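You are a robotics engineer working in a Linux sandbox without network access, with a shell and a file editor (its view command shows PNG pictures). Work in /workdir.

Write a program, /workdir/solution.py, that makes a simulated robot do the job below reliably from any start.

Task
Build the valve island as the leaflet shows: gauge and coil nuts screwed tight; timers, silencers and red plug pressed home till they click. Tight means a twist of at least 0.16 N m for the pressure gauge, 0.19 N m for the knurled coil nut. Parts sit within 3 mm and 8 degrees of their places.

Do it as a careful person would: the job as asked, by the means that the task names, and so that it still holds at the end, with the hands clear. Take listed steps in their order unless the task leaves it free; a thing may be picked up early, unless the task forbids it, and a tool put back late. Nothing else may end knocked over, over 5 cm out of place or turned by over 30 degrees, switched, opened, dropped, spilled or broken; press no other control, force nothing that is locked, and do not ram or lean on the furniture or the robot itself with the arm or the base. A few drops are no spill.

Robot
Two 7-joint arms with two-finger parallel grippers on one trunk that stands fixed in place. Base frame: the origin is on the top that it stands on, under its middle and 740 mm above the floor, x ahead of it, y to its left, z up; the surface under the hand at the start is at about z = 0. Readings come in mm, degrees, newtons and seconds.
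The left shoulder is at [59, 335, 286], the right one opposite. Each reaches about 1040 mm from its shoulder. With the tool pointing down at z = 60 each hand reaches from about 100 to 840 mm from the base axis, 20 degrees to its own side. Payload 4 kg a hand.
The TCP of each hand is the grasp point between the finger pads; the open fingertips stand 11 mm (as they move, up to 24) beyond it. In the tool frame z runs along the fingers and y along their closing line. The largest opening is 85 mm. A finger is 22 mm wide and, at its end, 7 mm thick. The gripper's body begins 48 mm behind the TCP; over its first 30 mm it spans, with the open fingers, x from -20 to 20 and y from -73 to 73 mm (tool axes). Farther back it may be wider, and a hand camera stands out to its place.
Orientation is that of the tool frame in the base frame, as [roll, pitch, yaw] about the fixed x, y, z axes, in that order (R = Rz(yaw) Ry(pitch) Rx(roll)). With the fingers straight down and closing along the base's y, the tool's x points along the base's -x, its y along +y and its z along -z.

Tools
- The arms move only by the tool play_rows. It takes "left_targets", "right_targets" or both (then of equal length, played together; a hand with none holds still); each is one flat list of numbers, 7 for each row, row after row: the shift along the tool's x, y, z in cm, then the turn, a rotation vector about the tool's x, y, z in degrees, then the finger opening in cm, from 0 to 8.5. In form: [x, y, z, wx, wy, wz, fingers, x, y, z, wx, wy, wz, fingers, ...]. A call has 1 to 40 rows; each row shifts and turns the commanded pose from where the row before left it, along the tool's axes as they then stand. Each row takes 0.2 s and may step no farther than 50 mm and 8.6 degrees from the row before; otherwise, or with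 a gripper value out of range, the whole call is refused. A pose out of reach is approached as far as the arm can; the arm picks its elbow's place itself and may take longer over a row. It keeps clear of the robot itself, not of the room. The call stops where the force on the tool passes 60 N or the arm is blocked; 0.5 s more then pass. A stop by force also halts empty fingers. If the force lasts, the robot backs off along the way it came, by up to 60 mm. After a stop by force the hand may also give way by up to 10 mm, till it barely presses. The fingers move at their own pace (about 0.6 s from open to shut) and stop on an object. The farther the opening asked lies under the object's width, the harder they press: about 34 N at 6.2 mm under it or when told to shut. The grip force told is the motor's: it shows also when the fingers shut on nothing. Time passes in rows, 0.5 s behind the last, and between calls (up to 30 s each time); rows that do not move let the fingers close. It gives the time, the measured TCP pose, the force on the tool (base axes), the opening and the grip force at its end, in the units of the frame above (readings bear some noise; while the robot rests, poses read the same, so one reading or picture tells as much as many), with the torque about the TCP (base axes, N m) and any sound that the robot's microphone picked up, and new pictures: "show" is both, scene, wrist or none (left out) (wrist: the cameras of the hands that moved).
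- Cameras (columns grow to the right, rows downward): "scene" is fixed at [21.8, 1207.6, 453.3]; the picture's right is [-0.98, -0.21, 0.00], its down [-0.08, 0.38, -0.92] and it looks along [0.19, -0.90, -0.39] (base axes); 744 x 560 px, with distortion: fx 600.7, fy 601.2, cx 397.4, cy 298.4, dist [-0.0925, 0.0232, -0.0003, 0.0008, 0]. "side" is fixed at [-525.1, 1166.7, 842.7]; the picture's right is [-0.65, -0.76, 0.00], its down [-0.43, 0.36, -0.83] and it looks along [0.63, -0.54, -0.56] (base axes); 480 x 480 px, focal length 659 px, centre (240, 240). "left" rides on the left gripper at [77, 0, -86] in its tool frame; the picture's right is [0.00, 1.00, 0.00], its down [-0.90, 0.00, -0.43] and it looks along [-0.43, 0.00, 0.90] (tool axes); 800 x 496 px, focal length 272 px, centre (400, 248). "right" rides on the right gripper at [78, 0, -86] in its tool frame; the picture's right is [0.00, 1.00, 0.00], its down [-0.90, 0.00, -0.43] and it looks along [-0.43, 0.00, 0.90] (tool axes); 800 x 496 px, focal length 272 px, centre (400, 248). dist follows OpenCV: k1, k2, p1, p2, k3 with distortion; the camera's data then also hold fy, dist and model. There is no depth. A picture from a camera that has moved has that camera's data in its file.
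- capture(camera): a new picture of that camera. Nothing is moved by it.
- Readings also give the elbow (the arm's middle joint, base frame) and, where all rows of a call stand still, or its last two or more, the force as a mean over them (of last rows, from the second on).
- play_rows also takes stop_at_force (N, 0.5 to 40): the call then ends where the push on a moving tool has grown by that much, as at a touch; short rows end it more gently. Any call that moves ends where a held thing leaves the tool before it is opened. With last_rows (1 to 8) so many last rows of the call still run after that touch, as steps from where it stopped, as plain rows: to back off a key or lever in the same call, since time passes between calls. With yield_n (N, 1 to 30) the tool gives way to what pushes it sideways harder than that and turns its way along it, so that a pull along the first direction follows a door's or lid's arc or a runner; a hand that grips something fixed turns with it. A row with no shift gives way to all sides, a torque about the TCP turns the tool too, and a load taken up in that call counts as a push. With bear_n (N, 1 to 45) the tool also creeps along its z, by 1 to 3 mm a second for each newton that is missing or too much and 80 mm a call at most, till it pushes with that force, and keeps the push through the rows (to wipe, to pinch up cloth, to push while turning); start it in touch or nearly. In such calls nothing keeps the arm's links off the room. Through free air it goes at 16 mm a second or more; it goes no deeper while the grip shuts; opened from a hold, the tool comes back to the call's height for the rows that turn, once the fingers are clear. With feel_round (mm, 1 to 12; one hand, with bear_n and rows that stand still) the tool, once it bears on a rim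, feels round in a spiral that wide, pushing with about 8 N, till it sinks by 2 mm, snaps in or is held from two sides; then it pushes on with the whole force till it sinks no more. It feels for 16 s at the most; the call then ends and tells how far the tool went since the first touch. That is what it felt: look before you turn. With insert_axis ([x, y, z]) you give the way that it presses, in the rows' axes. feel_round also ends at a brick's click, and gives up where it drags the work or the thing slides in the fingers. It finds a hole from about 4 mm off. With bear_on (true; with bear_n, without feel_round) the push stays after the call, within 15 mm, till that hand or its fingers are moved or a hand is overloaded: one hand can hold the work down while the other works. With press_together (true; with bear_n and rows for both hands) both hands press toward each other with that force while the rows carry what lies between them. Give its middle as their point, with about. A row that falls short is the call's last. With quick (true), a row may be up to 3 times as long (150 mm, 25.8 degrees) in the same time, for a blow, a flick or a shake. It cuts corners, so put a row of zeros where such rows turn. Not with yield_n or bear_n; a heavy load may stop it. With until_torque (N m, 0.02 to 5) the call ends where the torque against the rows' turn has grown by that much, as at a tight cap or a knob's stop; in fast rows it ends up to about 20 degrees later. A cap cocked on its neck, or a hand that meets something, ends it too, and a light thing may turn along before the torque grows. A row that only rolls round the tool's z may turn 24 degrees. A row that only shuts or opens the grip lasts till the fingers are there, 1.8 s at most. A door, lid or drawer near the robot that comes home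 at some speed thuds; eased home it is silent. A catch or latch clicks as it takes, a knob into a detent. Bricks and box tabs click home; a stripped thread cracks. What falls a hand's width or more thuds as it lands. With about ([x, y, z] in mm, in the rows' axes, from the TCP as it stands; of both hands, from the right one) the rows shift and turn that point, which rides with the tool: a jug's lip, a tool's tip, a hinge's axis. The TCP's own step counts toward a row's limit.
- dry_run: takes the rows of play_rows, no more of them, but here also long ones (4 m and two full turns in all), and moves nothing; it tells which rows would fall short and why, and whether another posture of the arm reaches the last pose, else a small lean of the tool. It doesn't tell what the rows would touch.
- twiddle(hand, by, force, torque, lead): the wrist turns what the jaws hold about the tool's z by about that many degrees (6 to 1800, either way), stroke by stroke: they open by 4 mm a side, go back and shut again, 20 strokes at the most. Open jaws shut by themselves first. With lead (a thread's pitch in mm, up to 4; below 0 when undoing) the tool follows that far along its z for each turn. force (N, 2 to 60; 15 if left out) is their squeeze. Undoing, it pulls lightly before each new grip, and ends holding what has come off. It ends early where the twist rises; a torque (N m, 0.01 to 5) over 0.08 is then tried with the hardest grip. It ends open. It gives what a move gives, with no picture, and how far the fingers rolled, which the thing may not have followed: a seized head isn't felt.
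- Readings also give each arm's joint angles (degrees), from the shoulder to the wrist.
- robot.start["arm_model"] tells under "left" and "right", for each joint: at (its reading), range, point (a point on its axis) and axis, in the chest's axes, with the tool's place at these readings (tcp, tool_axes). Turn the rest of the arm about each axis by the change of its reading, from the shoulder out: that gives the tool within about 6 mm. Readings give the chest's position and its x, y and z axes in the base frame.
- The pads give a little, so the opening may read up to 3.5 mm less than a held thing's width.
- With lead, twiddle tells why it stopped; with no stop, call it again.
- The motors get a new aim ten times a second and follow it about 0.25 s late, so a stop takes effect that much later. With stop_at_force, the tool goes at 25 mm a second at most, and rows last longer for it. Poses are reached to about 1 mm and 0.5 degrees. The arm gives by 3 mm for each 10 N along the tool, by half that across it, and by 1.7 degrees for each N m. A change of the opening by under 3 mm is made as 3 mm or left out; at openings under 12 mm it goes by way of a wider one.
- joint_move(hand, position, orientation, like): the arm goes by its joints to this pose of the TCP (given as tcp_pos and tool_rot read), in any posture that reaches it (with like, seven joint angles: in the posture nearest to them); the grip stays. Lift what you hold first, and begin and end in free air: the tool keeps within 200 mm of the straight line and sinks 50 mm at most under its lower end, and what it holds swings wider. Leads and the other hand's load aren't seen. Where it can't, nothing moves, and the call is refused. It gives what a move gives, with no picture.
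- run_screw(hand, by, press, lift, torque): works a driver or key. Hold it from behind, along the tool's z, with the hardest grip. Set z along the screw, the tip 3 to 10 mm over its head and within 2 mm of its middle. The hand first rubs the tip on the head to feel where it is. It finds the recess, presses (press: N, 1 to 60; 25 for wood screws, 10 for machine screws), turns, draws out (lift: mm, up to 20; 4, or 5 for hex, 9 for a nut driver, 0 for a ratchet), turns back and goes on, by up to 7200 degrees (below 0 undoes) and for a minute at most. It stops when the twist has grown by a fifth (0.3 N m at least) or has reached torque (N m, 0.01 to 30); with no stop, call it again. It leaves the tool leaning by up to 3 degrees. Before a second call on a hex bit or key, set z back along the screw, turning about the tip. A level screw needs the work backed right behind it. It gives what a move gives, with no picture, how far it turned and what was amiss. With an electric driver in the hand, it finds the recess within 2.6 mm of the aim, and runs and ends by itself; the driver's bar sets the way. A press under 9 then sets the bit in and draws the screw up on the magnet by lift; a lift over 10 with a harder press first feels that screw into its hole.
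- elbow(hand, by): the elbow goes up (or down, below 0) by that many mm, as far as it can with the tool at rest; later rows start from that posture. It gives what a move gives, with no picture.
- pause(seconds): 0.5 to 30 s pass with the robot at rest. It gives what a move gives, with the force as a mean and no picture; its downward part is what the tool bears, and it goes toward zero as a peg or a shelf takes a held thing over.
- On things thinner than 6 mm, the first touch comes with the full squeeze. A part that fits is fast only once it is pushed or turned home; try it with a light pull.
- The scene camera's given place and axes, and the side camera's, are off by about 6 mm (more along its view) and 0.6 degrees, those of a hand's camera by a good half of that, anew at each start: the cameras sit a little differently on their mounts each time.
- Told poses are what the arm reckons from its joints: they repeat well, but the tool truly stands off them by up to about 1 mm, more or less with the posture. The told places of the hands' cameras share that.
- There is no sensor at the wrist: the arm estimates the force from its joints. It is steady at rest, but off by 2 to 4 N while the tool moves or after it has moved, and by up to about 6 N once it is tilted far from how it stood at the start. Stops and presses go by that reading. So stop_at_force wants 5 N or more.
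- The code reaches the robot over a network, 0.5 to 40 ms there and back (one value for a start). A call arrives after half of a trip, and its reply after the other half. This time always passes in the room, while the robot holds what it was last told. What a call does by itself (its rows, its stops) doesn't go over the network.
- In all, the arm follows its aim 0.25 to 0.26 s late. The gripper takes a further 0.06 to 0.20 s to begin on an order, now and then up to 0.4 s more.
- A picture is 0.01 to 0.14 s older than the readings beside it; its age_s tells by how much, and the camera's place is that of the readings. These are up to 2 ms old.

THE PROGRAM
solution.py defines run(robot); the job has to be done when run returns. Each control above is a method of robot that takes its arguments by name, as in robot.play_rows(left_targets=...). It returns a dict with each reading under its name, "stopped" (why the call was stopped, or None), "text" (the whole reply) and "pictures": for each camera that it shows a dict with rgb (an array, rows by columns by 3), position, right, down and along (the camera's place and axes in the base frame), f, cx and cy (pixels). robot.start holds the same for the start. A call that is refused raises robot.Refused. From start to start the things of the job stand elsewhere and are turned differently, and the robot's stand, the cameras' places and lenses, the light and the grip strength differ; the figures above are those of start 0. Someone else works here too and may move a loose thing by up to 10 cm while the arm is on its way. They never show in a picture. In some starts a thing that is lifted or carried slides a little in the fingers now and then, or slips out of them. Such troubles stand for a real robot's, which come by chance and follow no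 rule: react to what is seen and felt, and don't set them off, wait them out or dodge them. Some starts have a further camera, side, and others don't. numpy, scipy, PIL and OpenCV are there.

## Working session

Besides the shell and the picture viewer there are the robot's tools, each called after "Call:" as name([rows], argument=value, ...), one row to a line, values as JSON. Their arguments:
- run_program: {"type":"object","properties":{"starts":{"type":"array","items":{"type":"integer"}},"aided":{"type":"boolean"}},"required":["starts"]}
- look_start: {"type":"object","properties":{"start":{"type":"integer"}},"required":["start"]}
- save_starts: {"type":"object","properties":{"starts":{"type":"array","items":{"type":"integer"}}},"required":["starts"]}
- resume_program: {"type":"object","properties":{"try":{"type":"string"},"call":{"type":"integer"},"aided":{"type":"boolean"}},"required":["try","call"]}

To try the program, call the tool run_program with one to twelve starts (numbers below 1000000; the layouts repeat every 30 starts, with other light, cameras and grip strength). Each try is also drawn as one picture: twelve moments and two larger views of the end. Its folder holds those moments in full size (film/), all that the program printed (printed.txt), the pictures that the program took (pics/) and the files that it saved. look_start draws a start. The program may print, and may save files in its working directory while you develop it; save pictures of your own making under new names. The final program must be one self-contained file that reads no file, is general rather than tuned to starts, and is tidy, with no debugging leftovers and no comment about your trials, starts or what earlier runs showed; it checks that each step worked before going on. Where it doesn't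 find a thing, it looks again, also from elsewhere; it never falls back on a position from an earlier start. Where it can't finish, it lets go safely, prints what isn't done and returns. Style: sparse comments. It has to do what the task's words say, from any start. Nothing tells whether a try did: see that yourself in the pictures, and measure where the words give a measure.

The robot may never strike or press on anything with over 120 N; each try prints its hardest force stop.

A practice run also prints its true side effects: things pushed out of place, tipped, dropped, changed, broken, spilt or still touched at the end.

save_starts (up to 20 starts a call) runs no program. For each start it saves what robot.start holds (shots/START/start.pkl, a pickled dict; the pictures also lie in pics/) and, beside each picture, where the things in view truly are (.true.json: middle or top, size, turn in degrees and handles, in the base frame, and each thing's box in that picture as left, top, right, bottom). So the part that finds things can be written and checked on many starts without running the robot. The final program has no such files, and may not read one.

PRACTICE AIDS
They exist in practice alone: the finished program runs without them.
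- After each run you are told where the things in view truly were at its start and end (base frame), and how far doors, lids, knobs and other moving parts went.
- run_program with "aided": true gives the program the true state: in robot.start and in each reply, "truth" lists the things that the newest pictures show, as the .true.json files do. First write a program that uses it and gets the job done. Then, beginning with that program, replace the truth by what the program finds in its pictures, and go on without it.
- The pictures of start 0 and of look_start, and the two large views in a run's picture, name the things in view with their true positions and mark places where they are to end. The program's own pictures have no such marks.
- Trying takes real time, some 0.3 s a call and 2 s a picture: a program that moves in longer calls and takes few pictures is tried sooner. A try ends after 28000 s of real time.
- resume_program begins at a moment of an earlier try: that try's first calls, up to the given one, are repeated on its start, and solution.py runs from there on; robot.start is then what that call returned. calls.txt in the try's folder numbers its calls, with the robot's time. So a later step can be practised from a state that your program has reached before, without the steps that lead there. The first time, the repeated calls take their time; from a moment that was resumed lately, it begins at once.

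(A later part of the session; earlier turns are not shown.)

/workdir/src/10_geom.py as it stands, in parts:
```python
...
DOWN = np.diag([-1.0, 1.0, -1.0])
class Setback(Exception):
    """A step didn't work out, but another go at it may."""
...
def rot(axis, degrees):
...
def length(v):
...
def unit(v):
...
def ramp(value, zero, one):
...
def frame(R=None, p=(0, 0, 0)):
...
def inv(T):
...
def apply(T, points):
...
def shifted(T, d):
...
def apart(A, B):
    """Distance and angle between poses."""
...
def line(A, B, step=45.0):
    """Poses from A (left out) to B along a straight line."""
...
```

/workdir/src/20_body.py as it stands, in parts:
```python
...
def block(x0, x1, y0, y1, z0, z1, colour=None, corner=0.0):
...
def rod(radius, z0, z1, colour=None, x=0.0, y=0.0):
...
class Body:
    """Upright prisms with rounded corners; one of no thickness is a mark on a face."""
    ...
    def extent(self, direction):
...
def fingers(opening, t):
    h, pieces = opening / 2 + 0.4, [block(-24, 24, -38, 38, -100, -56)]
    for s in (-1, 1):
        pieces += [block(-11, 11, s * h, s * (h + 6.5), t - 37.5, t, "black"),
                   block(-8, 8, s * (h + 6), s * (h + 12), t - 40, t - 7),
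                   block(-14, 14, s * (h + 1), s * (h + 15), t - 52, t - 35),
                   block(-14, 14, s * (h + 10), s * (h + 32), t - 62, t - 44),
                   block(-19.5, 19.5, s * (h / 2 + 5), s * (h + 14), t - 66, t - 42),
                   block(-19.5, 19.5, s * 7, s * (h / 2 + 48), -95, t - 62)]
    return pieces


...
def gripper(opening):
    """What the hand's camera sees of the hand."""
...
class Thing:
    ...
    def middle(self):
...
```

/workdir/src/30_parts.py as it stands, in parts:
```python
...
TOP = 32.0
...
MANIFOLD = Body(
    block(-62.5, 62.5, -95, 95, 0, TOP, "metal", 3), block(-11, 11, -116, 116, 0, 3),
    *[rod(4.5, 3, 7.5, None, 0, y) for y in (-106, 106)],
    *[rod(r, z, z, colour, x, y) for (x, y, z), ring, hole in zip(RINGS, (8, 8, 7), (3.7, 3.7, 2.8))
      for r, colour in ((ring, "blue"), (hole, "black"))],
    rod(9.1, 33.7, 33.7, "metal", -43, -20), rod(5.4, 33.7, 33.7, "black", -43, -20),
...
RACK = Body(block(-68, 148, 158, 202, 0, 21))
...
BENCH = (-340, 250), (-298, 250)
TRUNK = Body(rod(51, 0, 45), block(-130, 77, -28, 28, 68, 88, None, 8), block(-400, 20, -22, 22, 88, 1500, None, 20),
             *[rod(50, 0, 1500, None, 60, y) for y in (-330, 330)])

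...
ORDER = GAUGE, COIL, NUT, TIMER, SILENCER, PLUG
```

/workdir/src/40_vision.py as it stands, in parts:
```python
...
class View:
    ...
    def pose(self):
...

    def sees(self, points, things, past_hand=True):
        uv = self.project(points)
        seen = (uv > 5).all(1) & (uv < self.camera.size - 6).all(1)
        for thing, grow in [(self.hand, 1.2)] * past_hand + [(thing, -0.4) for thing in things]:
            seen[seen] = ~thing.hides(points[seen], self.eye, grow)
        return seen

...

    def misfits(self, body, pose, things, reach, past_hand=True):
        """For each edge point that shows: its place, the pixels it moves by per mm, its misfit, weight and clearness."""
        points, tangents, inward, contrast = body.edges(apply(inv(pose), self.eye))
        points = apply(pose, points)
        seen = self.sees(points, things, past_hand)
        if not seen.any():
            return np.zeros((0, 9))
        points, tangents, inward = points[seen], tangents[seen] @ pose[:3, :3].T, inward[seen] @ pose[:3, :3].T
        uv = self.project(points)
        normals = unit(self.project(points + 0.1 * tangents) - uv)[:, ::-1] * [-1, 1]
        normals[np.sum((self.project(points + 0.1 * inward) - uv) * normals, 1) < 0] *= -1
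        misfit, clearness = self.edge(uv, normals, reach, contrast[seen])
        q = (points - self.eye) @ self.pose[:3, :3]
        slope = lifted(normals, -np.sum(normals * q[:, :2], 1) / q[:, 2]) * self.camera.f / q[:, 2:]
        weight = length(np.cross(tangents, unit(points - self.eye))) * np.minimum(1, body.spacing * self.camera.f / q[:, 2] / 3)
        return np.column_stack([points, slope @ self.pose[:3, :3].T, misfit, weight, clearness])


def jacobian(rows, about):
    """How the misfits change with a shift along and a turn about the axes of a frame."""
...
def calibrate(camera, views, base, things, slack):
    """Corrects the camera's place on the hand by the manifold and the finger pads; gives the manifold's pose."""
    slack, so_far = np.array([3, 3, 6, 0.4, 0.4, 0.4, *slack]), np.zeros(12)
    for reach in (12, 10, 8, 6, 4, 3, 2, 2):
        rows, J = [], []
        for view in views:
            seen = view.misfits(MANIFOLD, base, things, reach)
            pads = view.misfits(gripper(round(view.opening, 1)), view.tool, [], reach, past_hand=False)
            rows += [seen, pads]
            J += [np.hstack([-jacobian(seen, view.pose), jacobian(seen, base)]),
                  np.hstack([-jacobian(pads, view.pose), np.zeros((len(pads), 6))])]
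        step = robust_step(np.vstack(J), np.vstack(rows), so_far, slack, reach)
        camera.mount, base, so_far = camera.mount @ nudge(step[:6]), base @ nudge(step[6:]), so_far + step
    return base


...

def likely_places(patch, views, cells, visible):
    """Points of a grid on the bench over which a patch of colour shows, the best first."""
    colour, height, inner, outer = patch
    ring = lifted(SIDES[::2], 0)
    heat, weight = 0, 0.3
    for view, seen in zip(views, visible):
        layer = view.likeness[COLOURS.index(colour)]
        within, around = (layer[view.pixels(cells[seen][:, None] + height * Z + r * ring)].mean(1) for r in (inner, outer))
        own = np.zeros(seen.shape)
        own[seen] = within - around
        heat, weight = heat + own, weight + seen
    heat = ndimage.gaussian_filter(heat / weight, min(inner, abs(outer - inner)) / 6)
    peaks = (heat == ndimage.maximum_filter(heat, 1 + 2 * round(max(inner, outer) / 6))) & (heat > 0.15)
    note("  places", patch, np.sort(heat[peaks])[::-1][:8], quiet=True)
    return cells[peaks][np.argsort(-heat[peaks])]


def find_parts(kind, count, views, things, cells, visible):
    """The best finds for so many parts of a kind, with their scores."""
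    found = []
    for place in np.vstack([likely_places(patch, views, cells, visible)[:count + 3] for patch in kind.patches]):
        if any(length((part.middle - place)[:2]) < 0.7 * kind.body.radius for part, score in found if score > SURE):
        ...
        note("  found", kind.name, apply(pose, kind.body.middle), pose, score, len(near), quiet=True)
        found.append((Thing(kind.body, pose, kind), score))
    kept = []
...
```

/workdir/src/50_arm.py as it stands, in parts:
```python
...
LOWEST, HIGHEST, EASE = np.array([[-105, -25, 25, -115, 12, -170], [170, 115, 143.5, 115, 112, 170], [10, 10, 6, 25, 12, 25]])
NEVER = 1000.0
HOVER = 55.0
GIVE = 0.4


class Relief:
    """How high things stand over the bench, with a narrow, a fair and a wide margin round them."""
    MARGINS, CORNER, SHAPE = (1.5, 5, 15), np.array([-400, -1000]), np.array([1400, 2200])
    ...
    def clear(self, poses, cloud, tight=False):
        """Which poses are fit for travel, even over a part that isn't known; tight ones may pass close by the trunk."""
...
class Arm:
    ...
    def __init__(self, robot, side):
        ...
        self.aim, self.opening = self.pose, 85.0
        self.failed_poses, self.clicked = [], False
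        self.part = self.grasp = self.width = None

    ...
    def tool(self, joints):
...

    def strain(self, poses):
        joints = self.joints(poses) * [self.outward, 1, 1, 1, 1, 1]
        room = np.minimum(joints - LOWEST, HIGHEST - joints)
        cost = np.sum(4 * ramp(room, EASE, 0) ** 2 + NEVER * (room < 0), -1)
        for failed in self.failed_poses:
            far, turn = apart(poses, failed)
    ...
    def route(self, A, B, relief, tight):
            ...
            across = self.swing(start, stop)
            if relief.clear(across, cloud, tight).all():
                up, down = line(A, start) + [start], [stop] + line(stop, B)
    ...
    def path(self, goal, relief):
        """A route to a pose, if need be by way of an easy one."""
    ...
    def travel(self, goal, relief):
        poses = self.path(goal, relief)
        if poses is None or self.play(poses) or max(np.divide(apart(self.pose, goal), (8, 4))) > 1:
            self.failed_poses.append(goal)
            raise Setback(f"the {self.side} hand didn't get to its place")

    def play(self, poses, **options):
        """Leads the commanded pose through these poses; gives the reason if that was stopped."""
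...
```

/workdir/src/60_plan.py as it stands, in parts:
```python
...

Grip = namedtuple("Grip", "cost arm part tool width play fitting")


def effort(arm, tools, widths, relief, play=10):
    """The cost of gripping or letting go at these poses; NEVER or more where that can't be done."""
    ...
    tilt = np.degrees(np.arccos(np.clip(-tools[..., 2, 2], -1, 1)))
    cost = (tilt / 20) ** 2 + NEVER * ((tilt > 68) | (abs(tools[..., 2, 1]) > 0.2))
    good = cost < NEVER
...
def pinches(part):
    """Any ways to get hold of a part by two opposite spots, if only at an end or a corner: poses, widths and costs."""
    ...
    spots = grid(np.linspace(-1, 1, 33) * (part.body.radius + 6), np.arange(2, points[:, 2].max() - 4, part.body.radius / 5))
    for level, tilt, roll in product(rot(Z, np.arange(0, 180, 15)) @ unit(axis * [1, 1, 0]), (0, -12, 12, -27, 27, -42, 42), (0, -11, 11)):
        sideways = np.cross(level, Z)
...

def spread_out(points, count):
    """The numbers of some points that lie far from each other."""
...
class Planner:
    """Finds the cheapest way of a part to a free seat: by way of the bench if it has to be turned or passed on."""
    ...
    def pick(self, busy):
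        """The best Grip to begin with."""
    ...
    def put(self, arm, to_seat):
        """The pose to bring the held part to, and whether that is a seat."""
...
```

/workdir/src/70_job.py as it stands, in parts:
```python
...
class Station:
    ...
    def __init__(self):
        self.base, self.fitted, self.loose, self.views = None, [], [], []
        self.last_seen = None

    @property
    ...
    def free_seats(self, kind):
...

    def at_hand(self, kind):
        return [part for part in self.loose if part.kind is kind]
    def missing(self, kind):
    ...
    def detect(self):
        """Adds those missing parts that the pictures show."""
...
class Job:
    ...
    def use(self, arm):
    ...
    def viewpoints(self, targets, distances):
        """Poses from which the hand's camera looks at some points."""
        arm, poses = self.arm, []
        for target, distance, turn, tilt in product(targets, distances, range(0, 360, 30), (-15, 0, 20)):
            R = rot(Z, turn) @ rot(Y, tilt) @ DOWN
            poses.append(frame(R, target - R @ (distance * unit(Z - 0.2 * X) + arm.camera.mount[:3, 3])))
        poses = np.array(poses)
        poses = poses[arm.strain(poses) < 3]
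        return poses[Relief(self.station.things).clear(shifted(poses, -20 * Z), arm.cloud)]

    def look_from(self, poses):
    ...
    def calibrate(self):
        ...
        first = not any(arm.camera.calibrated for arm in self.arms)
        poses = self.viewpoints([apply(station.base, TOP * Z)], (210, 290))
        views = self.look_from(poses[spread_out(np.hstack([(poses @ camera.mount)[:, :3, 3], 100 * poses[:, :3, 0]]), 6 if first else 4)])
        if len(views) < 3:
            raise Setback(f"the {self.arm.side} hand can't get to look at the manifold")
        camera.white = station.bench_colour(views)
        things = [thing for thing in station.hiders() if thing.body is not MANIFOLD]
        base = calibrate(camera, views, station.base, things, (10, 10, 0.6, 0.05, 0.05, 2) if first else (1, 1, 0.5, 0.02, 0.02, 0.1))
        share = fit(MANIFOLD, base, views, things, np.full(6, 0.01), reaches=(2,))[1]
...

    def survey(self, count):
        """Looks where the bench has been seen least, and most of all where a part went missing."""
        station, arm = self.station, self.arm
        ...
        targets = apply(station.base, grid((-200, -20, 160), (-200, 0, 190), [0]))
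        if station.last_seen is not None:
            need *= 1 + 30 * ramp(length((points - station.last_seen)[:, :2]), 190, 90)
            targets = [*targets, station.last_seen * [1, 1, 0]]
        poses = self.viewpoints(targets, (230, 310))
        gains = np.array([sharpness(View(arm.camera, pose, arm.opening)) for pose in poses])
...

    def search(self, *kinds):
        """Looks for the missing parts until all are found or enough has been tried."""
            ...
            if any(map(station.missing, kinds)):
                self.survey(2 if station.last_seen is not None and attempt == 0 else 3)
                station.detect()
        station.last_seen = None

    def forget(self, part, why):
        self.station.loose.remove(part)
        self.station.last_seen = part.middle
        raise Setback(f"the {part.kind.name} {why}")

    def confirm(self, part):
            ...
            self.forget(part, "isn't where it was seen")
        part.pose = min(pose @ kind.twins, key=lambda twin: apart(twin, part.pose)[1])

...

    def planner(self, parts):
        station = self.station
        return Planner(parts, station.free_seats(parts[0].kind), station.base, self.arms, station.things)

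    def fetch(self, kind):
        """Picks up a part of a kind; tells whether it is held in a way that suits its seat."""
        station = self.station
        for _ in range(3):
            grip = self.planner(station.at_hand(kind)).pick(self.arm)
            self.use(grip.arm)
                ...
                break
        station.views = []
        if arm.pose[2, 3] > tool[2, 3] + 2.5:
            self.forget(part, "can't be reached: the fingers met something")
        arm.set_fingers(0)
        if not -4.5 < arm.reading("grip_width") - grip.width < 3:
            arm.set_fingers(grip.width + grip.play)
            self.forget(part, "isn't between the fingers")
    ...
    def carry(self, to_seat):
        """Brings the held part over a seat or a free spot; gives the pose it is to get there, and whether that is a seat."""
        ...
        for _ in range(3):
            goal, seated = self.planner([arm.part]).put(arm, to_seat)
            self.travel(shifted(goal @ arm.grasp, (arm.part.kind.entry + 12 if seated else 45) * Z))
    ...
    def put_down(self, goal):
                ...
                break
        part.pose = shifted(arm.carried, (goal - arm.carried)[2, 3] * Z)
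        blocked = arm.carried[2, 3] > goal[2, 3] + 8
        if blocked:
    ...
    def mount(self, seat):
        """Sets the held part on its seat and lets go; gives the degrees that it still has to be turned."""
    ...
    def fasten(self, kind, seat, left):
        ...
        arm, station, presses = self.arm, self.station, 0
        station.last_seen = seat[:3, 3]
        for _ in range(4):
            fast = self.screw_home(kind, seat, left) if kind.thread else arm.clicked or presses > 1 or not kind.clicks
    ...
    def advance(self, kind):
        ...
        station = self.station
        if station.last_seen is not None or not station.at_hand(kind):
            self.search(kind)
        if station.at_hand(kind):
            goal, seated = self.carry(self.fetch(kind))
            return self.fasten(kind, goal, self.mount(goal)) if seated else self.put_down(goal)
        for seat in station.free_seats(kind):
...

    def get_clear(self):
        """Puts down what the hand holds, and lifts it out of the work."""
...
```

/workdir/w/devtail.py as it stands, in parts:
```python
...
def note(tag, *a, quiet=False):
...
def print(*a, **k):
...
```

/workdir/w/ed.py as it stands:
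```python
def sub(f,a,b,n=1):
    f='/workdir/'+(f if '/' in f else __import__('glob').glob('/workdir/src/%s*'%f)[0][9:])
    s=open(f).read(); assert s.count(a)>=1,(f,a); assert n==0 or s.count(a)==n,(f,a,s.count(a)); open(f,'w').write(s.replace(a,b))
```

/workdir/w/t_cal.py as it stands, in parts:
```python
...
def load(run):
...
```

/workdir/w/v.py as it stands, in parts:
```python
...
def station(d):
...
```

```bash
cd /workdir && grep -v "^   \. " runs/017_start13/log.txt | cut -c1-200 | sed "s/the arm would meet//"
```

```text
DRY right [0. 0. 0.] ang 0 away tilt 0 open 25 | ('limit 69', " the robot's body")
DRY right [0. 0. 0.] ang 0 away tilt 20 open 25 | ('limit 64', " the robot's body")
DRY right [0. 0. 0.] ang 0 away tilt 40 open 25 | ('limit 67', " the robot's body")
DRY right [0. 0. 0.] ang 0 side+ tilt 0 open 25 | ('limit 95', " the robot's body")
DRY right [0. 0. 0.] ang 0 side+ tilt 20 open 25 | ('limit 82', " the robot's body")
DRY right [0. 0. 0.] ang 0 side+ tilt 40 open 25 | ('limit 83', " the robot's body")
DRY right [0. 0. 0.] ang 0 side- tilt 20 open 25 | ('limit 82', " the robot's body")
DRY right [0. 0. 0.] ang 0 side- tilt 40 open 25 | ('limit 83', " the robot's body")
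DRY right [0. 0. 0.] ang 0 toward tilt 0 open 25 | ('limit 108', " the robot's body")
DRY right [0. 0. 0.] ang 0 toward tilt 20 open 25 | ('limit 64', " the robot's body")
DRY right [0. 0. 0.] ang 0 toward tilt 40 open 25 | ('limit 67', " the robot's body")
DRY right [0. 0. 0.] ang 30 away tilt 0 open 25 | ('limit 70', " the robot's body")
DRY right [0. 0. 0.] ang 30 away tilt 20 open 25 | ('limit 65', " the robot's body")
DRY right [0. 0. 0.] ang 30 away tilt 40 open 25 | ('limit 67', " the robot's body")
DRY right [0. 0. 0.] ang 30 side+ tilt 0 open 25 | ('limit 96', " the robot's body")
DRY right [0. 0. 0.] ang 30 side+ tilt 20 open 25 | ('limit 82', " the robot's body")
DRY right [0. 0. 0.] ang 30 side+ tilt 40 open 25 | ('limit 83', " the robot's body")
DRY right [0. 0. 0.] ang 30 side- tilt 0 open 25 | ('limit 95', " the robot's body")
DRY right [0. 0. 0.] ang 30 side- tilt 20 open 25 | ('limit 82', " the robot's body")
DRY right [0. 0. 0.] ang 30 side- tilt 40 open 25 | ('limit 83', " the robot's body")
DRY right [0. 0. 0.] ang 30 toward tilt 0 open 25 | ('limit 109', " the robot's body")
DRY right [0. 0. 0.] ang 30 toward tilt 20 open 25 | ('limit 65', " the robot's body")
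DRY right [0. 0. 0.] ang 30 toward tilt 40 open 25 | ('limit 67', " the robot's body")
DRY right [0. 0. 0.] ang 60 away tilt 0 open 25 | ('limit 71', " the robot's body")
DRY right [0. 0. 0.] ang 60 away tilt 20 open 25 | ('limit 66', " the robot's body")
DRY right [0. 0. 0.] ang 60 side+ tilt 0 open 25 | ('limit 96', " the robot's body")
no 60 side+ 20
DRY right [0. 0. 0.] ang 60 side- tilt 0 open 25 | ('limit 96', " the robot's body")
DRY right [0. 0. 0.] ang 60 side- tilt 20 open 25 | ('limit 82', " the robot's body")
DRY right [0. 0. 0.] ang 60 toward tilt 0 open 25 | ('limit 112', " the robot's body")
DRY right [0. 0. 0.] ang 60 toward tilt 20 open 25 | ('limit 67', " the robot's body")
no 90 away 0
DRY right [0. 0. 0.] ang 90 side+ tilt 0 open 25 | ('limit 96', " the robot's body")
no 90 side+ 20
DRY right [0. 0. 0.] ang 90 side- tilt 0 open 25 | ('limit 96', " the robot's body")
no 90 side- 20
DRY right [ 60. 330.   0.] ang -45 away tilt 0 open 0 | ('limit 112', ' the other arm')
DRY right [ 60. 330.   0.] ang -45 away tilt 0 open 50 | ('limit 112', ' the other arm')
DRY right [ 60. 330.   0.] ang -45 away tilt 0 open 85 | ('limit 112', ' the other arm')
DRY right [ 60. 330.   0.] ang -45 away tilt 20 open 0 | ('limit 76', " the robot's body")
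DRY right [ 60. 330.   0.] ang -45 away tilt 20 open 50 | ('limit 76', " the robot's body")
DRY right [ 60. 330.   0.] ang -45 away tilt 20 open 85 | ('limit 76', " the robot's body")
DRY right [ 60. 330.   0.] ang -45 away tilt 40 open 0 | ('limit 65', " the robot's body")
DRY right [ 60. 330.   0.] ang -45 away tilt 40 open 50 | ('limit 65', " the robot's body")
DRY right [ 60. 330.   0.] ang -45 away tilt 40 open 85 | ('limit 65', " the robot's body")
DRY right [ 60. 330.   0.] ang -45 side+ tilt 0 open 0 | ('limit 120', " the robot's body")
DRY right [ 60. 330.   0.] ang -45 side+ tilt 0 open 50 | ('limit 120', " the robot's body")
DRY right [ 60. 330.   0.] ang -45 side+ tilt 0 open 85 | ('limit 120', " the robot's body")
DRY right [ 60. 330.   0.] ang -45 side+ tilt 20 open 0 | ('limit 93', " the robot's body")
DRY right [ 60. 330.   0.] ang -45 side+ tilt 20 open 50 | ('limit 93', " the robot's body")
DRY right [ 60. 330.   0.] ang -45 side+ tilt 20 open 85 | ('limit 93', " the robot's body")
DRY right [ 60. 330.   0.] ang -45 side+ tilt 40 open 0 | ('limit 83', " the robot's body")
DRY right [ 60. 330.   0.] ang -45 side+ tilt 40 open 50 | ('limit 83', " the robot's body")
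DRY right [ 60. 330.   0.] ang -45 side+ tilt 40 open 85 | ('limit 83', " the robot's body")
DRY right [ 60. 330.   0.] ang -45 side- tilt 0 open 0 | ('limit 120', " the robot's body")
DRY right [ 60. 330.   0.] ang -45 side- tilt 0 open 50 | ('limit 120', " the robot's body")
DRY right [ 60. 330.   0.] ang -45 side- tilt 0 open 85 | ('limit 120', " the robot's body")
DRY right [ 60. 330.   0.] ang -45 side- tilt 40 open 0 | ('limit 83', " the robot's body")
DRY right [ 60. 330.   0.] ang -45 side- tilt 40 open 50 | ('limit 83', " the robot's body")
DRY right [ 60. 330.   0.] ang -45 side- tilt 40 open 85 | ('limit 83', " the robot's body")
DRY right [ 60. 330.   0.] ang -45 toward tilt 0 open 0 | ('limit 152', " the robot's body")
DRY right [ 60. 330.   0.] ang -45 toward tilt 0 open 50 | ('limit 152', " the robot's body")
DRY right [ 60. 330.   0.] ang -45 toward tilt 0 open 85 | ('limit 152', " the robot's body")
DRY right [ 60. 330.   0.] ang -45 toward tilt 20 open 0 | ('limit 110', " the robot's body")
DRY right [ 60. 330.   0.] ang -45 toward tilt 20 open 50 | ('limit 110', " the robot's body")
DRY right [ 60. 330.   0.] ang -45 toward tilt 20 open 85 | ('limit 110', " the robot's body")
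DRY right [ 60. 330.   0.] ang -45 toward tilt 40 open 0 | ('limit 67', " the robot's body")
DRY right [ 60. 330.   0.] ang -45 toward tilt 40 open 50 | ('limit 67', " the robot's body")
DRY right [ 60. 330.   0.] ang -45 toward tilt 40 open 85 | ('limit 67', " the robot's body")
DRY left [ 60. 330.   0.] ang -20 away tilt 40 open 25 | ('limit 66', " the robot's body")
DRY left [ 60. 330.   0.] ang -20 side+ tilt 40 open 25 | ('limit 86', " the robot's body")
DRY left [ 60. 330.   0.] ang -20 side- tilt 40 open 25 | ('limit 86', " the robot's body")
DRY left [ 60. 330.   0.] ang 20 away tilt 40 open 25 | ('limit 67', " the robot's body")
DRY left [ 60. 330.   0.] ang 20 side+ tilt 40 open 25 | ('limit 87', " the robot's body")
DRY left [ 60. 330.   0.] ang 20 side- tilt 40 open 25 | ('limit 87', " the robot's body")
DRY left [ 60. 330.   0.] ang 60 away tilt 40 open 25 | ('limit 68', " the robot's body")
DRY left [ 60. 330.   0.] ang 60 side+ tilt 40 open 25 | ('limit 87', " the robot's body")
DRY left [ 60. 330.   0.] ang 60 side- tilt 40 open 25 | ('limit 87', " the robot's body")
DRY left [0. 0. 0.] ang 0 away tilt 0 open 25 | ('limit 69', " the robot's body")
DRY left [0. 0. 0.] ang 0 away tilt 20 open 25 | ('limit 64', " the robot's body")
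DRY left [0. 0. 0.] ang 0 away tilt 40 open 25 | ('limit 66', " the robot's body")
DRY left [0. 0. 0.] ang 0 side+ tilt 20 open 25 | ('limit 81', " the robot's body")
DRY left [0. 0. 0.] ang 0 side+ tilt 40 open 25 | ('limit 82', " the robot's body")
DRY left [0. 0. 0.] ang 0 side- tilt 0 open 25 | ('limit 95', " the robot's body")
DRY left [0. 0. 0.] ang 0 side- tilt 20 open 25 | ('limit 81', " the robot's body")
DRY left [0. 0. 0.] ang 0 side- tilt 40 open 25 | ('limit 82', " the robot's body")
DRY left [0. 0. 0.] ang 0 toward tilt 0 open 25 | ('limit 107', " the robot's body")
DRY left [0. 0. 0.] ang 0 toward tilt 20 open 25 | ('limit 64', " the robot's body")
DRY left [0. 0. 0.] ang 0 toward tilt 40 open 25 | ('limit 66', " the robot's body")
```

```bash
cd /workdir
python - <<'E'
exec(open('w/ed.py').read())
sub('40','''    """Corrects the camera's place on the hand by the manifold and the finger pads; gives the manifold's pose."""
    slack, so_far = np.array([3, 3, 6, 0.4, 0.4, 0.4, *slack]), np.zeros(12)
    for reach in (12, 10, 8, 6, 4, 3, 2, 2):
        rows, J = [], []
        for view in views:
            seen = view.misfits(MANIFOLD, base, things, reach)
            pads = view.misfits(gripper(round(view.opening, 1)), view.tool, [], reach, past_hand=False)
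            rows += [seen, pads]
            J += [np.hstack([-jacobian(seen, view.pose), jacobian(seen, base)]),
                  np.hstack([-jacobian(pads, view.pose), np.zeros((len(pads), 6))])]
''','''    """Corrects the camera's place on the hand by pictures of the manifold; gives the manifold's pose."""
    slack, so_far = np.array([3, 3, 6, 0.4, 0.4, 0.4, *slack]), np.zeros(12)
    for reach in (12, 10, 8, 6, 4, 3, 2, 2):
        rows = [view.misfits(MANIFOLD, base, things, reach) for view in views]
        J = [np.hstack([-jacobian(seen, view.pose), jacobian(seen, base)]) for seen, view in zip(rows, views)]
''')
sub('40','def sees(self, points, things, past_hand=True):','def sees(self, points, things):')
sub('40','[(self.hand, 1.2)] * past_hand + [','[(self.hand, 1.2)] + [')
sub('40','def misfits(self, body, pose, things, reach, past_hand=True):','def misfits(self, body, pose, things, reach):')
sub('40','seen = self.sees(points, things, past_hand)','seen = self.sees(points, things)')
sub('20','''block(-11, 11, s * h, s * (h + 6.5), t - 37.5, t, "black")''','''block(-11, 11, s * h, s * (h + 6.5), t - 37.5, t)''')
sub('30','''TRUNK = Body(rod(51, 0, 45), block(-130, 77, -28, 28, 68, 88, None, 8), block(-400, 20, -22, 22, 88, 1500, None, 20),
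             *[rod(50, 0, 1500, None, 60, y) for y in (-330, 330)])''','''COLUMNS = np.array([[60, -330], [60, 330]])
TRUNK = Body(rod(51, 0, 45), block(-130, 77, -28, 28, 68, 88, None, 8), block(-400, 20, -22, 22, 88, 1500, None, 20),
             *[rod(50, 0, 1500, None, x, y) for x, y in COLUMNS])''')
sub('50','''GIVE = 0.4
''','''GIVE = 0.4
# The robot keeps its arms' columns clear of a hand as if that were wide open: balls by tool x, y, z and radius.
HULL = np.array([[0, 55, -63, 21], [0, -55, -63, 21], [0, 38, 0, 17], [0, -38, 0, 17], [0, 0, 0, 17],
                 [-36, 0, -98, 26], [80, 0, -97, 23], [30, 0, -155, 55], [0, 0, -240, 60]])
''')
sub('50','''    def strain(self, poses):
        joints = self.joints(poses) * [self.outward, 1, 1, 1, 1, 1]
        room = np.minimum(joints - LOWEST, HIGHEST - joints)
        cost = np.sum(4 * ramp(room, EASE, 0) ** 2 + NEVER * (room < 0), -1)
''','''    def strain(self, poses):
        joints = self.joints(poses) * [self.outward, 1, 1, 1, 1, 1]
        room = np.concatenate([np.minimum(joints - LOWEST, HIGHEST - joints) / EASE, off_columns(poses)[..., None] / 15], -1)
        cost = np.sum(4 * ramp(room, 1, 0) ** 2 + NEVER * (room < 0), -1)
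''')
sub('50','''class Relief:''','''def off_columns(poses):
    balls = HULL[:, :3] @ np.swapaxes(poses[..., :2, :3], -1, -2) + poses[..., None, :2, 3]
    return np.min([length(balls - column) - HULL[:, 3] - 50 for column in COLUMNS], (0, -1))


class Relief:''')
sub('50','''            if relief.clear(across, cloud, tight).all():''','''            if relief.clear(across, cloud, tight).all() and off_columns(across).min() > min(4, *off_columns(np.array([A, B])) - 1):''')
sub('50','''        self.failed_poses, self.clicked = [], False
''','''        self.failed_poses, self.clicked, self.toll = [], False, 0
''')
sub('50','''        poses = self.path(goal, relief)
        if poses is None or self.play(poses) or max(np.divide(apart(self.pose, goal), (8, 4))) > 1:
            self.failed_poses.append(goal)
            raise Setback(f"the {self.side} hand didn't get to its place")
''','''        """Goes to a pose; where that fails, it comes back the way it went."""
        start, poses = self.aim, self.path(goal, relief)
        if poses and not self.play(poses) and max(np.divide(apart(self.pose, goal), (8, 4))) < 1:
            return
        if poses:
            behind = [start, *poses][:np.add(*apart(np.array(poses), self.pose)).argmin() + 1]
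            self.play(line(self.aim, behind[-1]) + behind[-2::-1])
        self.failed_poses.append(goal)
        raise Setback(f"the {self.side} hand didn't get to its place")
''')
E
grep -n "outward\|shoulder" src/*.py | head -30
```

```text
src/20_body.py:26:    """Points, outward normals and lengths round a solid's cross-section."""
src/50_arm.py:54:        self.outward = 1 if side == "left" else -1
src/50_arm.py:55:        self.shoulder = robot.start["chest position"] + 60 * X + 330 * self.outward * Y
src/50_arm.py:81:        v = poses[..., :3, 3] - rest * poses[..., :3, 2] - self.shoulder
src/50_arm.py:94:        return frame(R, self.shoulder + sum(link * axes[..., 2] for link, axes in zip(LINKS, (upper, fore, R))))
src/50_arm.py:97:        """The easy pose at a place given from the shoulder: fingers down, camera outward."""
src/50_arm.py:98:        return frame(rot(Z, bearing + 180) @ DOWN, self.shoulder * [1, 1, 0] + rot(Z, bearing) @ [reach, 0, z])
src/50_arm.py:101:        joints = self.joints(poses) * [self.outward, 1, 1, 1, 1, 1]
src/70_job.py:99:        self.use(min(self.arms, key=lambda arm: abs(length((arm.shoulder - station.base[:3, 3])[:2]) - 450)))
```

```bash
cd /workdir && for r in 013_start22 013_start24 014_start22 014_start24 015_start2 015_start8; do echo $r; grep -E "^stroke|^let go|^height (pres|coil nut)" runs/$r/log.txt | awk '/^stroke/{printf "%s%s(%d,%s) ", int($2), ($3=="True"?"!":""), $4, $7; next} /^height/{print " => " $0}' | cut -c1-330; done; python - <<'E'
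import pickle,numpy as np
for s in range(0,30,3):
    d=pickle.load(open(f'/workdir/shots/{s}/start.pkl','rb')); print(s,d['chest position'],np.round(d['chest axes'],4).tolist()[0],d['left_tcp_pos'],d['right_tcp_pos'])
E
```

```text
013_start22
013_start24
014_start22
300(217,-0.16]) 300(-82,-0.05]) 210!(-292,-0.41]) 7!(-299,-0.42])  => height pressure gauge [-0.13,0.43,-0.89] 1.37 0.59
300(1669,-0.12]) 300(1369,0.0]) 300(1069,-0.05]) 300(769,-0.13]) 300(469,-0.22]) 300(169,-0.17]) 247!(-77,-0.2]) 7!(-85,-0.17])  => height coil nut [-0.14,0.01,0.36] 0.15 0.39
300(1577,-0.11]) 300(1277,-0.1]) 300(977,-0.26]) 300(677,-0.08]) 300(377,0.0]) 300(77,-0.17]) 300(-222,-0.04]) 300(-522,-0.04]) 67!(-589,0.01]) 300(-889,-0.03])  => height coil nut [-0.15,-0.09,1.12] 0.18 0.59
300(1790,-0.06]) 300(1490,-0.09]) 300(1190,-0.19]) 300(890,-0.11]) 300(590,-0.15]) 300(290,-0.33]) 247!(42,-0.29]) 142!(-99,-0.21]) 15!(-114,-0.27])  => height coil nut [-0.22,-0.1,-0.01] 0.14 0.38
014_start24
300(356,0.11]) 300(56,0.04]) 300(-243,0.1]) 30!(-273,-0.22]) 7!(-280,-0.18])  => height pressure gauge [0.17,0.63,-1.51] 0.89 0.71
300(1718,0.1]) 300(1418,0.02]) 300(1118,0.2]) 300(818,-0.08]) 300(518,0.12]) 300(218,0.07]) 225!(-6,-0.14]) 15!(-21,-0.12])  => height coil nut [-0.19,-0.25,-0.04] 0.03 0.47
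300(1823,0.09]) 300(1523,0.11]) 300(1223,0.18]) 300(923,-0.02]) 300(623,0.06]) 300(323,-0.08]) 225!(98,-0.21]) 15!(83,-0.12])  => height coil nut [-0.13,-0.0,-0.8] 0.14 0.46
285(1810,0.03]) 285(1525,0.01]) 285(1240,-0.08]) 285(955,0.1]) 285(670,-0.15]) 285(385,-0.06]) 277!(108,-0.22]) 15!(93,-0.18])  => height coil nut [-0.14,-0.18,-0.67] 0.07 0.39
015_start2
300(570,0.13]) 300(270,-0.01]) 300!(-30,0.35]) 0!(-30,0.24])  => height pressure gauge [0.14,0.81,-1.3] 0.53 0.70
300(1750,-0.13]) 300(1450,0.03]) 300(1150,-0.01]) 300(850,0.03]) 300(550,0.14]) 0!(550,0.02]) 120(430,-0.04]) 300(130,-0.11]) 161!(-31,0.07]) 37!(-69,0.07])  => height coil nut [0.03,0.3,0.61] 0.14 0.40
285(1750,0.02]) 285(1465,0.0]) 285(1180,-0.06]) 285(895,-0.03]) 285(610,-0.07]) 285(325,0.13]) 285(40,-0.09]) 71!(-31,-0.01]) 15!(-46,-0.19])  => height coil nut [-0.13,0.09,-0.05] 0.15 0.40
300(1645,0.03]) 46!(1598,0.1]) 52!(1546,0.15]) 120(1426,0.14]) 300(1126,0.04]) 300(826,0.13]) 300(526,0.04]) 300(226,0.08]) 230!(-4,-0.07]) 0!(-4,-0.07])  => height coil nut [-0.19,0.11,-0.53] 0.06 0.39
015_start8
300(615,-0.02]) 300(315,-0.13]) 300(15,-0.11]) 15!(0,-0.07]) 22!(-22,-0.33])  => height pressure gauge [-0.35,-1.19,-1.99] 0.62 0.67
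300(1675,0.0]) 300(1375,-0.04]) 300(1075,0.08]) 207!(867,0.08]) 120(747,-0.01]) 300(447,0.03]) 300(147,-0.15]) 138!(8,-0.29]) 15!(-6,-0.38])  => height coil nut [0.6,-0.88,0.31] 0.22 0.24
 => height coil nut [0.03,-0.16,8.59] 0.06 0.17
0 [0.0, -0.1, 285.8] [1.0, -0.0004, 0.0] [374.4, 548.3, 357.3] [374.8, 34.8, 277.8]
3 [-0.1, 0.1, 285.7] [1.0, -0.0004, 0.0] [447.2, 440.7, 313.6] [374.5, 35.0, 360.1]
6 [-0.2, -0.1, 285.8] [1.0, -0.0004, 0.0] [410.9, 630.1, 315.7] [372.0, 57.9, 249.8]
9 [0.0, -0.1, 286.0] [1.0, -0.0004, 0.0] [422.8, 492.4, 353.5] [374.9, 32.5, 315.3]
12 [-0.0, -0.1, 285.8] [1.0, -0.0004, 0.0] [421.6, 490.8, 338.5] [370.8, 62.2, 249.4]
15 [-0.1, -0.2, 285.7] [1.0, -0.0004, 0.0] [395.9, 585.3, 315.2] [374.4, 35.0, 360.7]
18 [0.1, 0.0, 285.8] [1.0, -0.0004, 0.0] [62.2, 676.3, 308.4] [375.4, 19.9, 368.3]
21 [-0.1, 0.0, 285.8] [1.0, 0.0, 0.0] [459.2, 519.6, 347.7] [452.4, 82.7, 327.4]
24 [-0.1, -0.1, 285.7] [1.0, -0.0004, 0.0] [62.0, 676.0, 378.5] [376.0, 11.6, 302.1]
27 [0.1, 0.1, 285.9] [1.0, -0.0004, 0.0] [406.2, 616.9, 279.9] [374.8, 40.3, 351.6]
```

```bash
cd /workdir && python - <<'E'
exec(open('w/ed.py').read())
# vision: settle
sub('40','''def likely_places(''','''def settled(body, pose):
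    """A pose with the small error in its height taken out, if it rests on the bench, the rack or the manifold."""
    gaps = [0, RACK.extent(Z), TOP] - apply(pose, body.corners)[..., 2].min()
    gap = gaps[abs(gaps).argmin()]
    return shifted(pose, gap * Z * (abs(gap) < 3))


def likely_places(''')
sub('40','found.append((Thing(kind.body, pose, kind), score))','found.append((Thing(kind.body, settled(kind.body, pose), kind), score))')
sub('70','part.pose = min(pose @ kind.twins,','part.pose = min(settled(kind.body, pose) @ kind.twins,')
sub('70','''part.pose = shifted(arm.carried, (goal - arm.carried)[2, 3] * Z)
''','''part.pose = settled(part.body, shifted(arm.carried, (goal - arm.carried)[2, 3] * Z))
''')
# toll
sub('60','''    cost = (tilt / 20) ** 2 + NEVER''','''    cost = arm.toll + (tilt / 20) ** 2 + NEVER''')
sub('70','''        self.use(min(self.arms, key=lambda arm: abs(length((arm.shoulder - station.base[:3, 3])[:2]) - 450)))
''','''        main, other = sorted(self.arms, key=lambda arm: abs(length((arm.shoulder - station.base[:3, 3])[:2]) - 450))
        main.toll, other.toll = 0, 8
        self.use(main)
''')
sub('70','''        """Poses from which the hand's camera looks at some points."""
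        arm, poses = self.arm, []
        for target, distance, turn, tilt in product(targets, distances, range(0, 360, 30), (-15, 0, 20)):
            R = rot(Z, turn) @ rot(Y, tilt) @ DOWN
            poses.append(frame(R, target - R @ (distance * unit(Z - 0.2 * X) + arm.camera.mount[:3, 3])))
        poses = np.array(poses)
        poses = poses[arm.strain(poses) < 3]
        return poses[Relief(self.station.things).clear(shifted(poses, -20 * Z), arm.cloud)]
''','''        """Poses from which the hand's camera looks at some points: steeply, or else from the side."""
        arm, relief = self.arm, Relief(self.station.things)
        for tilts, farther in (((-15, 0, 20), 0), ((-30, 0, 35, 50), 40), ((-45, -30, 45, 60), 120)):
            poses = []
            for target, distance, turn, tilt in product(targets, distances, range(0, 360, 30), tilts):
                R = rot(Z, turn) @ rot(Y, tilt) @ DOWN
                poses.append(frame(R, target - R @ ((distance + farther) * unit(Z - 0.2 * X) + arm.camera.mount[:3, 3])))
            poses = np.array(poses)
            poses = poses[(arm.strain(poses) < 3) & (off_columns(poses) > 25) & relief.clear(shifted(poses, -10 * Z), arm.cloud)]
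            if len(poses) >= 4:
                return poses
        raise Setback(f"the {arm.side} hand finds no place to look from")
''')
sub('70','''        poses = self.viewpoints([apply(station.base, TOP * Z)], (210, 290))
        views = self.look_from(poses[spread_out(np.hstack([(poses @ camera.mount)[:, :3, 3], 100 * poses[:, :3, 0]]), 6 if first else 4)])
        if len(views) < 3:
''','''        views = []
        for distances, count in (((280,), 4), ((170, 190), 3)):
            poses = self.viewpoints([apply(station.base, TOP * Z)], distances)
            views += self.look_from(poses[spread_out(np.hstack([(poses @ camera.mount)[:, :3, 3], 100 * poses[:, :3, 0]]), count)])
        if len(views) < 4:
''')
sub('70','(10, 10, 0.6, 0.05, 0.05, 2) if first else (1, 1, 0.5, 0.02, 0.02, 0.1))','(10, 10, 0.3, 0.05, 0.05, 2) if first else (1, 1, 0.3, 0.02, 0.02, 0.1))')
sub('70','''        if arm.pose[2, 3] > tool[2, 3] + 2.5:
''','''        if arm.pose[2, 3] > tool[2, 3] + 2.5:
            arm.failed_poses.append(tool)
''')
E
grep -n "toll" src/*.py
```

```text
src/50_arm.py:58:        self.failed_poses, self.clicked, self.toll = [], False, 0
src/60_plan.py:12:    cost = arm.toll + (tilt / 20) ** 2 + NEVER * ((tilt > 68) | (abs(tools[..., 2, 1]) > 0.2))
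src/70_job.py:100:        main.toll, other.toll = 0, 8
```

```bash
cd /workdir && python - <<'E'
exec(open('w/ed.py').read())
sub('60','(0, -12, 12, -27, 27, -42, 42), (0, -11, 11)):','TILTS, (0, -11, 11)):')
sub('60','''Grip = namedtuple("Grip", "cost arm part tool width play fitting")
''','''Grip = namedtuple("Grip", "cost arm part tool width play fitting")
TILTS = 0, -10, 10, -20, 20, -30, 30, -43, 43
''')
sub('60','''def spread_out(''','''def hemmed_in(part, arms, things, coming):
    """Whether it will be much harder to get hold of a part once some more things stand there."""
    tools, widths, cost = pinches(part)
    others = [thing for thing in things if thing is not part]
    now, later = (min((effort(arm, tools, widths, relief, 5) + cost).min() for arm in arms)
                  for relief in (Relief(others), Relief(others + coming)))
    note("hemmed", part.kind.name, part.middle, now, later)
    return now + 12 < min(later, NEVER)


def spread_out(''')
sub('70','''        self.base, self.fitted, self.loose, self.views = None, [], [], []
        self.last_seen = None
''','''        self.base, self.fitted, self.loose, self.views = None, [], [], []
''')
sub('70','''    def at_hand(self, kind):''','''    def coming(self, kind, own=False):
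        """What will be fitted before the parts of a kind, and perhaps those too."""
        return [Thing(other.body, seat) for other in ORDER[:ORDER.index(kind) + own] for seat in self.free_seats(other)]

    def at_hand(self, kind):''')
sub('70','''    def survey(self, count):
        """Looks where the bench has been seen least, and most of all where a part went missing."""''','''    def survey(self, count, near):
        """Looks where the bench has been seen least, and most of all near a point if one is given."""''')
sub('70','''        if station.last_seen is not None:
            need *= 1 + 30 * ramp(length((points - station.last_seen)[:, :2]), 190, 90)
            targets = [*targets, station.last_seen * [1, 1, 0]]
''','''        if near is not None:
            need *= 1 + 30 * ramp(length((points - near)[:, :2]), 190, 90)
            targets = [*targets, near * [1, 1, 0]]
''')
sub('70','''    def search(self, *kinds):''','''    def search(self, kinds, near=None):''')
sub('70','''                self.survey(2 if station.last_seen is not None and attempt == 0 else 3)
                station.detect()
        station.last_seen = None
''','''                self.survey(3, near if attempt < 2 else None)
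                station.detect()
''')
sub('70','''        self.station.last_seen = part.middle
''','')
sub('70','''    def planner(self, parts):
        station = self.station
        return Planner(parts, station.free_seats(parts[0].kind), station.base, self.arms, station.things)

    def fetch(self, kind):
        """Picks up a part of a kind; tells whether it is held in a way that suits its seat."""
''','''    def planner(self, parts, more=()):
        station = self.station
        return Planner(parts, station.free_seats(parts[0].kind), station.base, self.arms, [*station.things, *more])

    def fetch(self, parts):
        """Picks up one of some parts; tells whether it is held in a way that suits its seat."""
''')
sub('70','grip = self.planner(station.at_hand(kind)).pick(self.arm)','grip = self.planner(parts).pick(self.arm)')
sub('70','goal, seated = self.planner([arm.part]).put(arm, to_seat)','goal, seated = self.planner([arm.part], station.coming(arm.part.kind)).put(arm, to_seat)')
sub('70','''        station.last_seen = seat[:3, 3]
''','')
sub('70','''                station.last_seen = None
''','''                arm.failed_poses = []
''')
sub('70','''        if station.last_seen is not None or not station.at_hand(kind):
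            self.search(kind)
        if station.at_hand(kind):
            goal, seated = self.carry(self.fetch(kind))
''','''        self.search([kind], self.arm.pose[:3, 3])
        if station.at_hand(kind):
            goal, seated = self.carry(self.fetch(station.at_hand(kind)))
''')
sub('70','''    def get_clear(self):''','''    def make_way(self):
        """Moves off a part that the growing island would hem in; tells whether there was one."""
        station = self.station
        self.search(ORDER)
        for part in station.loose:
            if MANIFOLD.distance(apply(inv(station.base), part.middle[None]))[0] < 40:
                if hemmed_in(part, self.arms, station.things, station.coming(part.kind, own=True)):
                    self.fetch([part])
                    self.put_down(self.carry(False)[0])
                    return True

    def get_clear(self):''')
E
sed -n '/def make_way/,$p' src/70_job.py
```

```text
    def make_way(self):
        """Moves off a part that the growing island would hem in; tells whether there was one."""
        station = self.station
        self.search(ORDER)
        for part in station.loose:
            if MANIFOLD.distance(apply(inv(station.base), part.middle[None]))[0] < 40:
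                if hemmed_in(part, self.arms, station.things, station.coming(part.kind, own=True)):
                    self.fetch([part])
                    self.put_down(self.carry(False)[0])
                    return True

    def get_clear(self):
        """Puts down what the hand holds, and lifts it out of the work."""
        arm = self.arm
        if arm and arm.part:
            self.put_down(self.carry(False)[0])
        elif arm and arm.aim[2, 3] < 125:
            arm.shift(HOVER * Z)

    def persist(self, step, done, tries):
        """Repeats a step until something is done; tells whether that came about."""
        for _ in range(tries):
            note("checkpoint", self)
            if done():
                break
            try:
                if self.arm and self.arm.part:
                    self.get_clear()
                step()
            except self.troubles as trouble:
                print(f"Trying again: {trouble}.")
                with suppress(*self.troubles):
                    self.get_clear()
        return done()

    def build(self):
        station = self.station
        if self.persist(self.find_station, lambda: self.arm and self.arm.camera.calibrated, 3):
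            self.search(*ORDER)
            for kind in ORDER:
                if not self.persist(partial(self.advance, kind), lambda: not len(station.free_seats(kind)), 9 + 4 * len(kind.seats)):
                    break

    def finish(self):
        """Takes both hands clear, and says what isn't done."""
        for arm in self.arms:
            with suppress(*self.troubles):
                if arm.part:
                    arm.shift(-arm.aim[2, 3] * Z, 5, stop_at_force=6)
                    arm.release()
                self.park(arm)
        for kind in ORDER:
            count = len(kind.seats) - sum(part.kind is kind for part in self.station.fitted)
            if count:
                print(f"Not done: {count} of {len(kind.seats)}, {kind.name}.")


def run(robot):
    job = Job(robot)
    note("begin", job)
    try:
        job.build()
    finally:
        job.finish()
```

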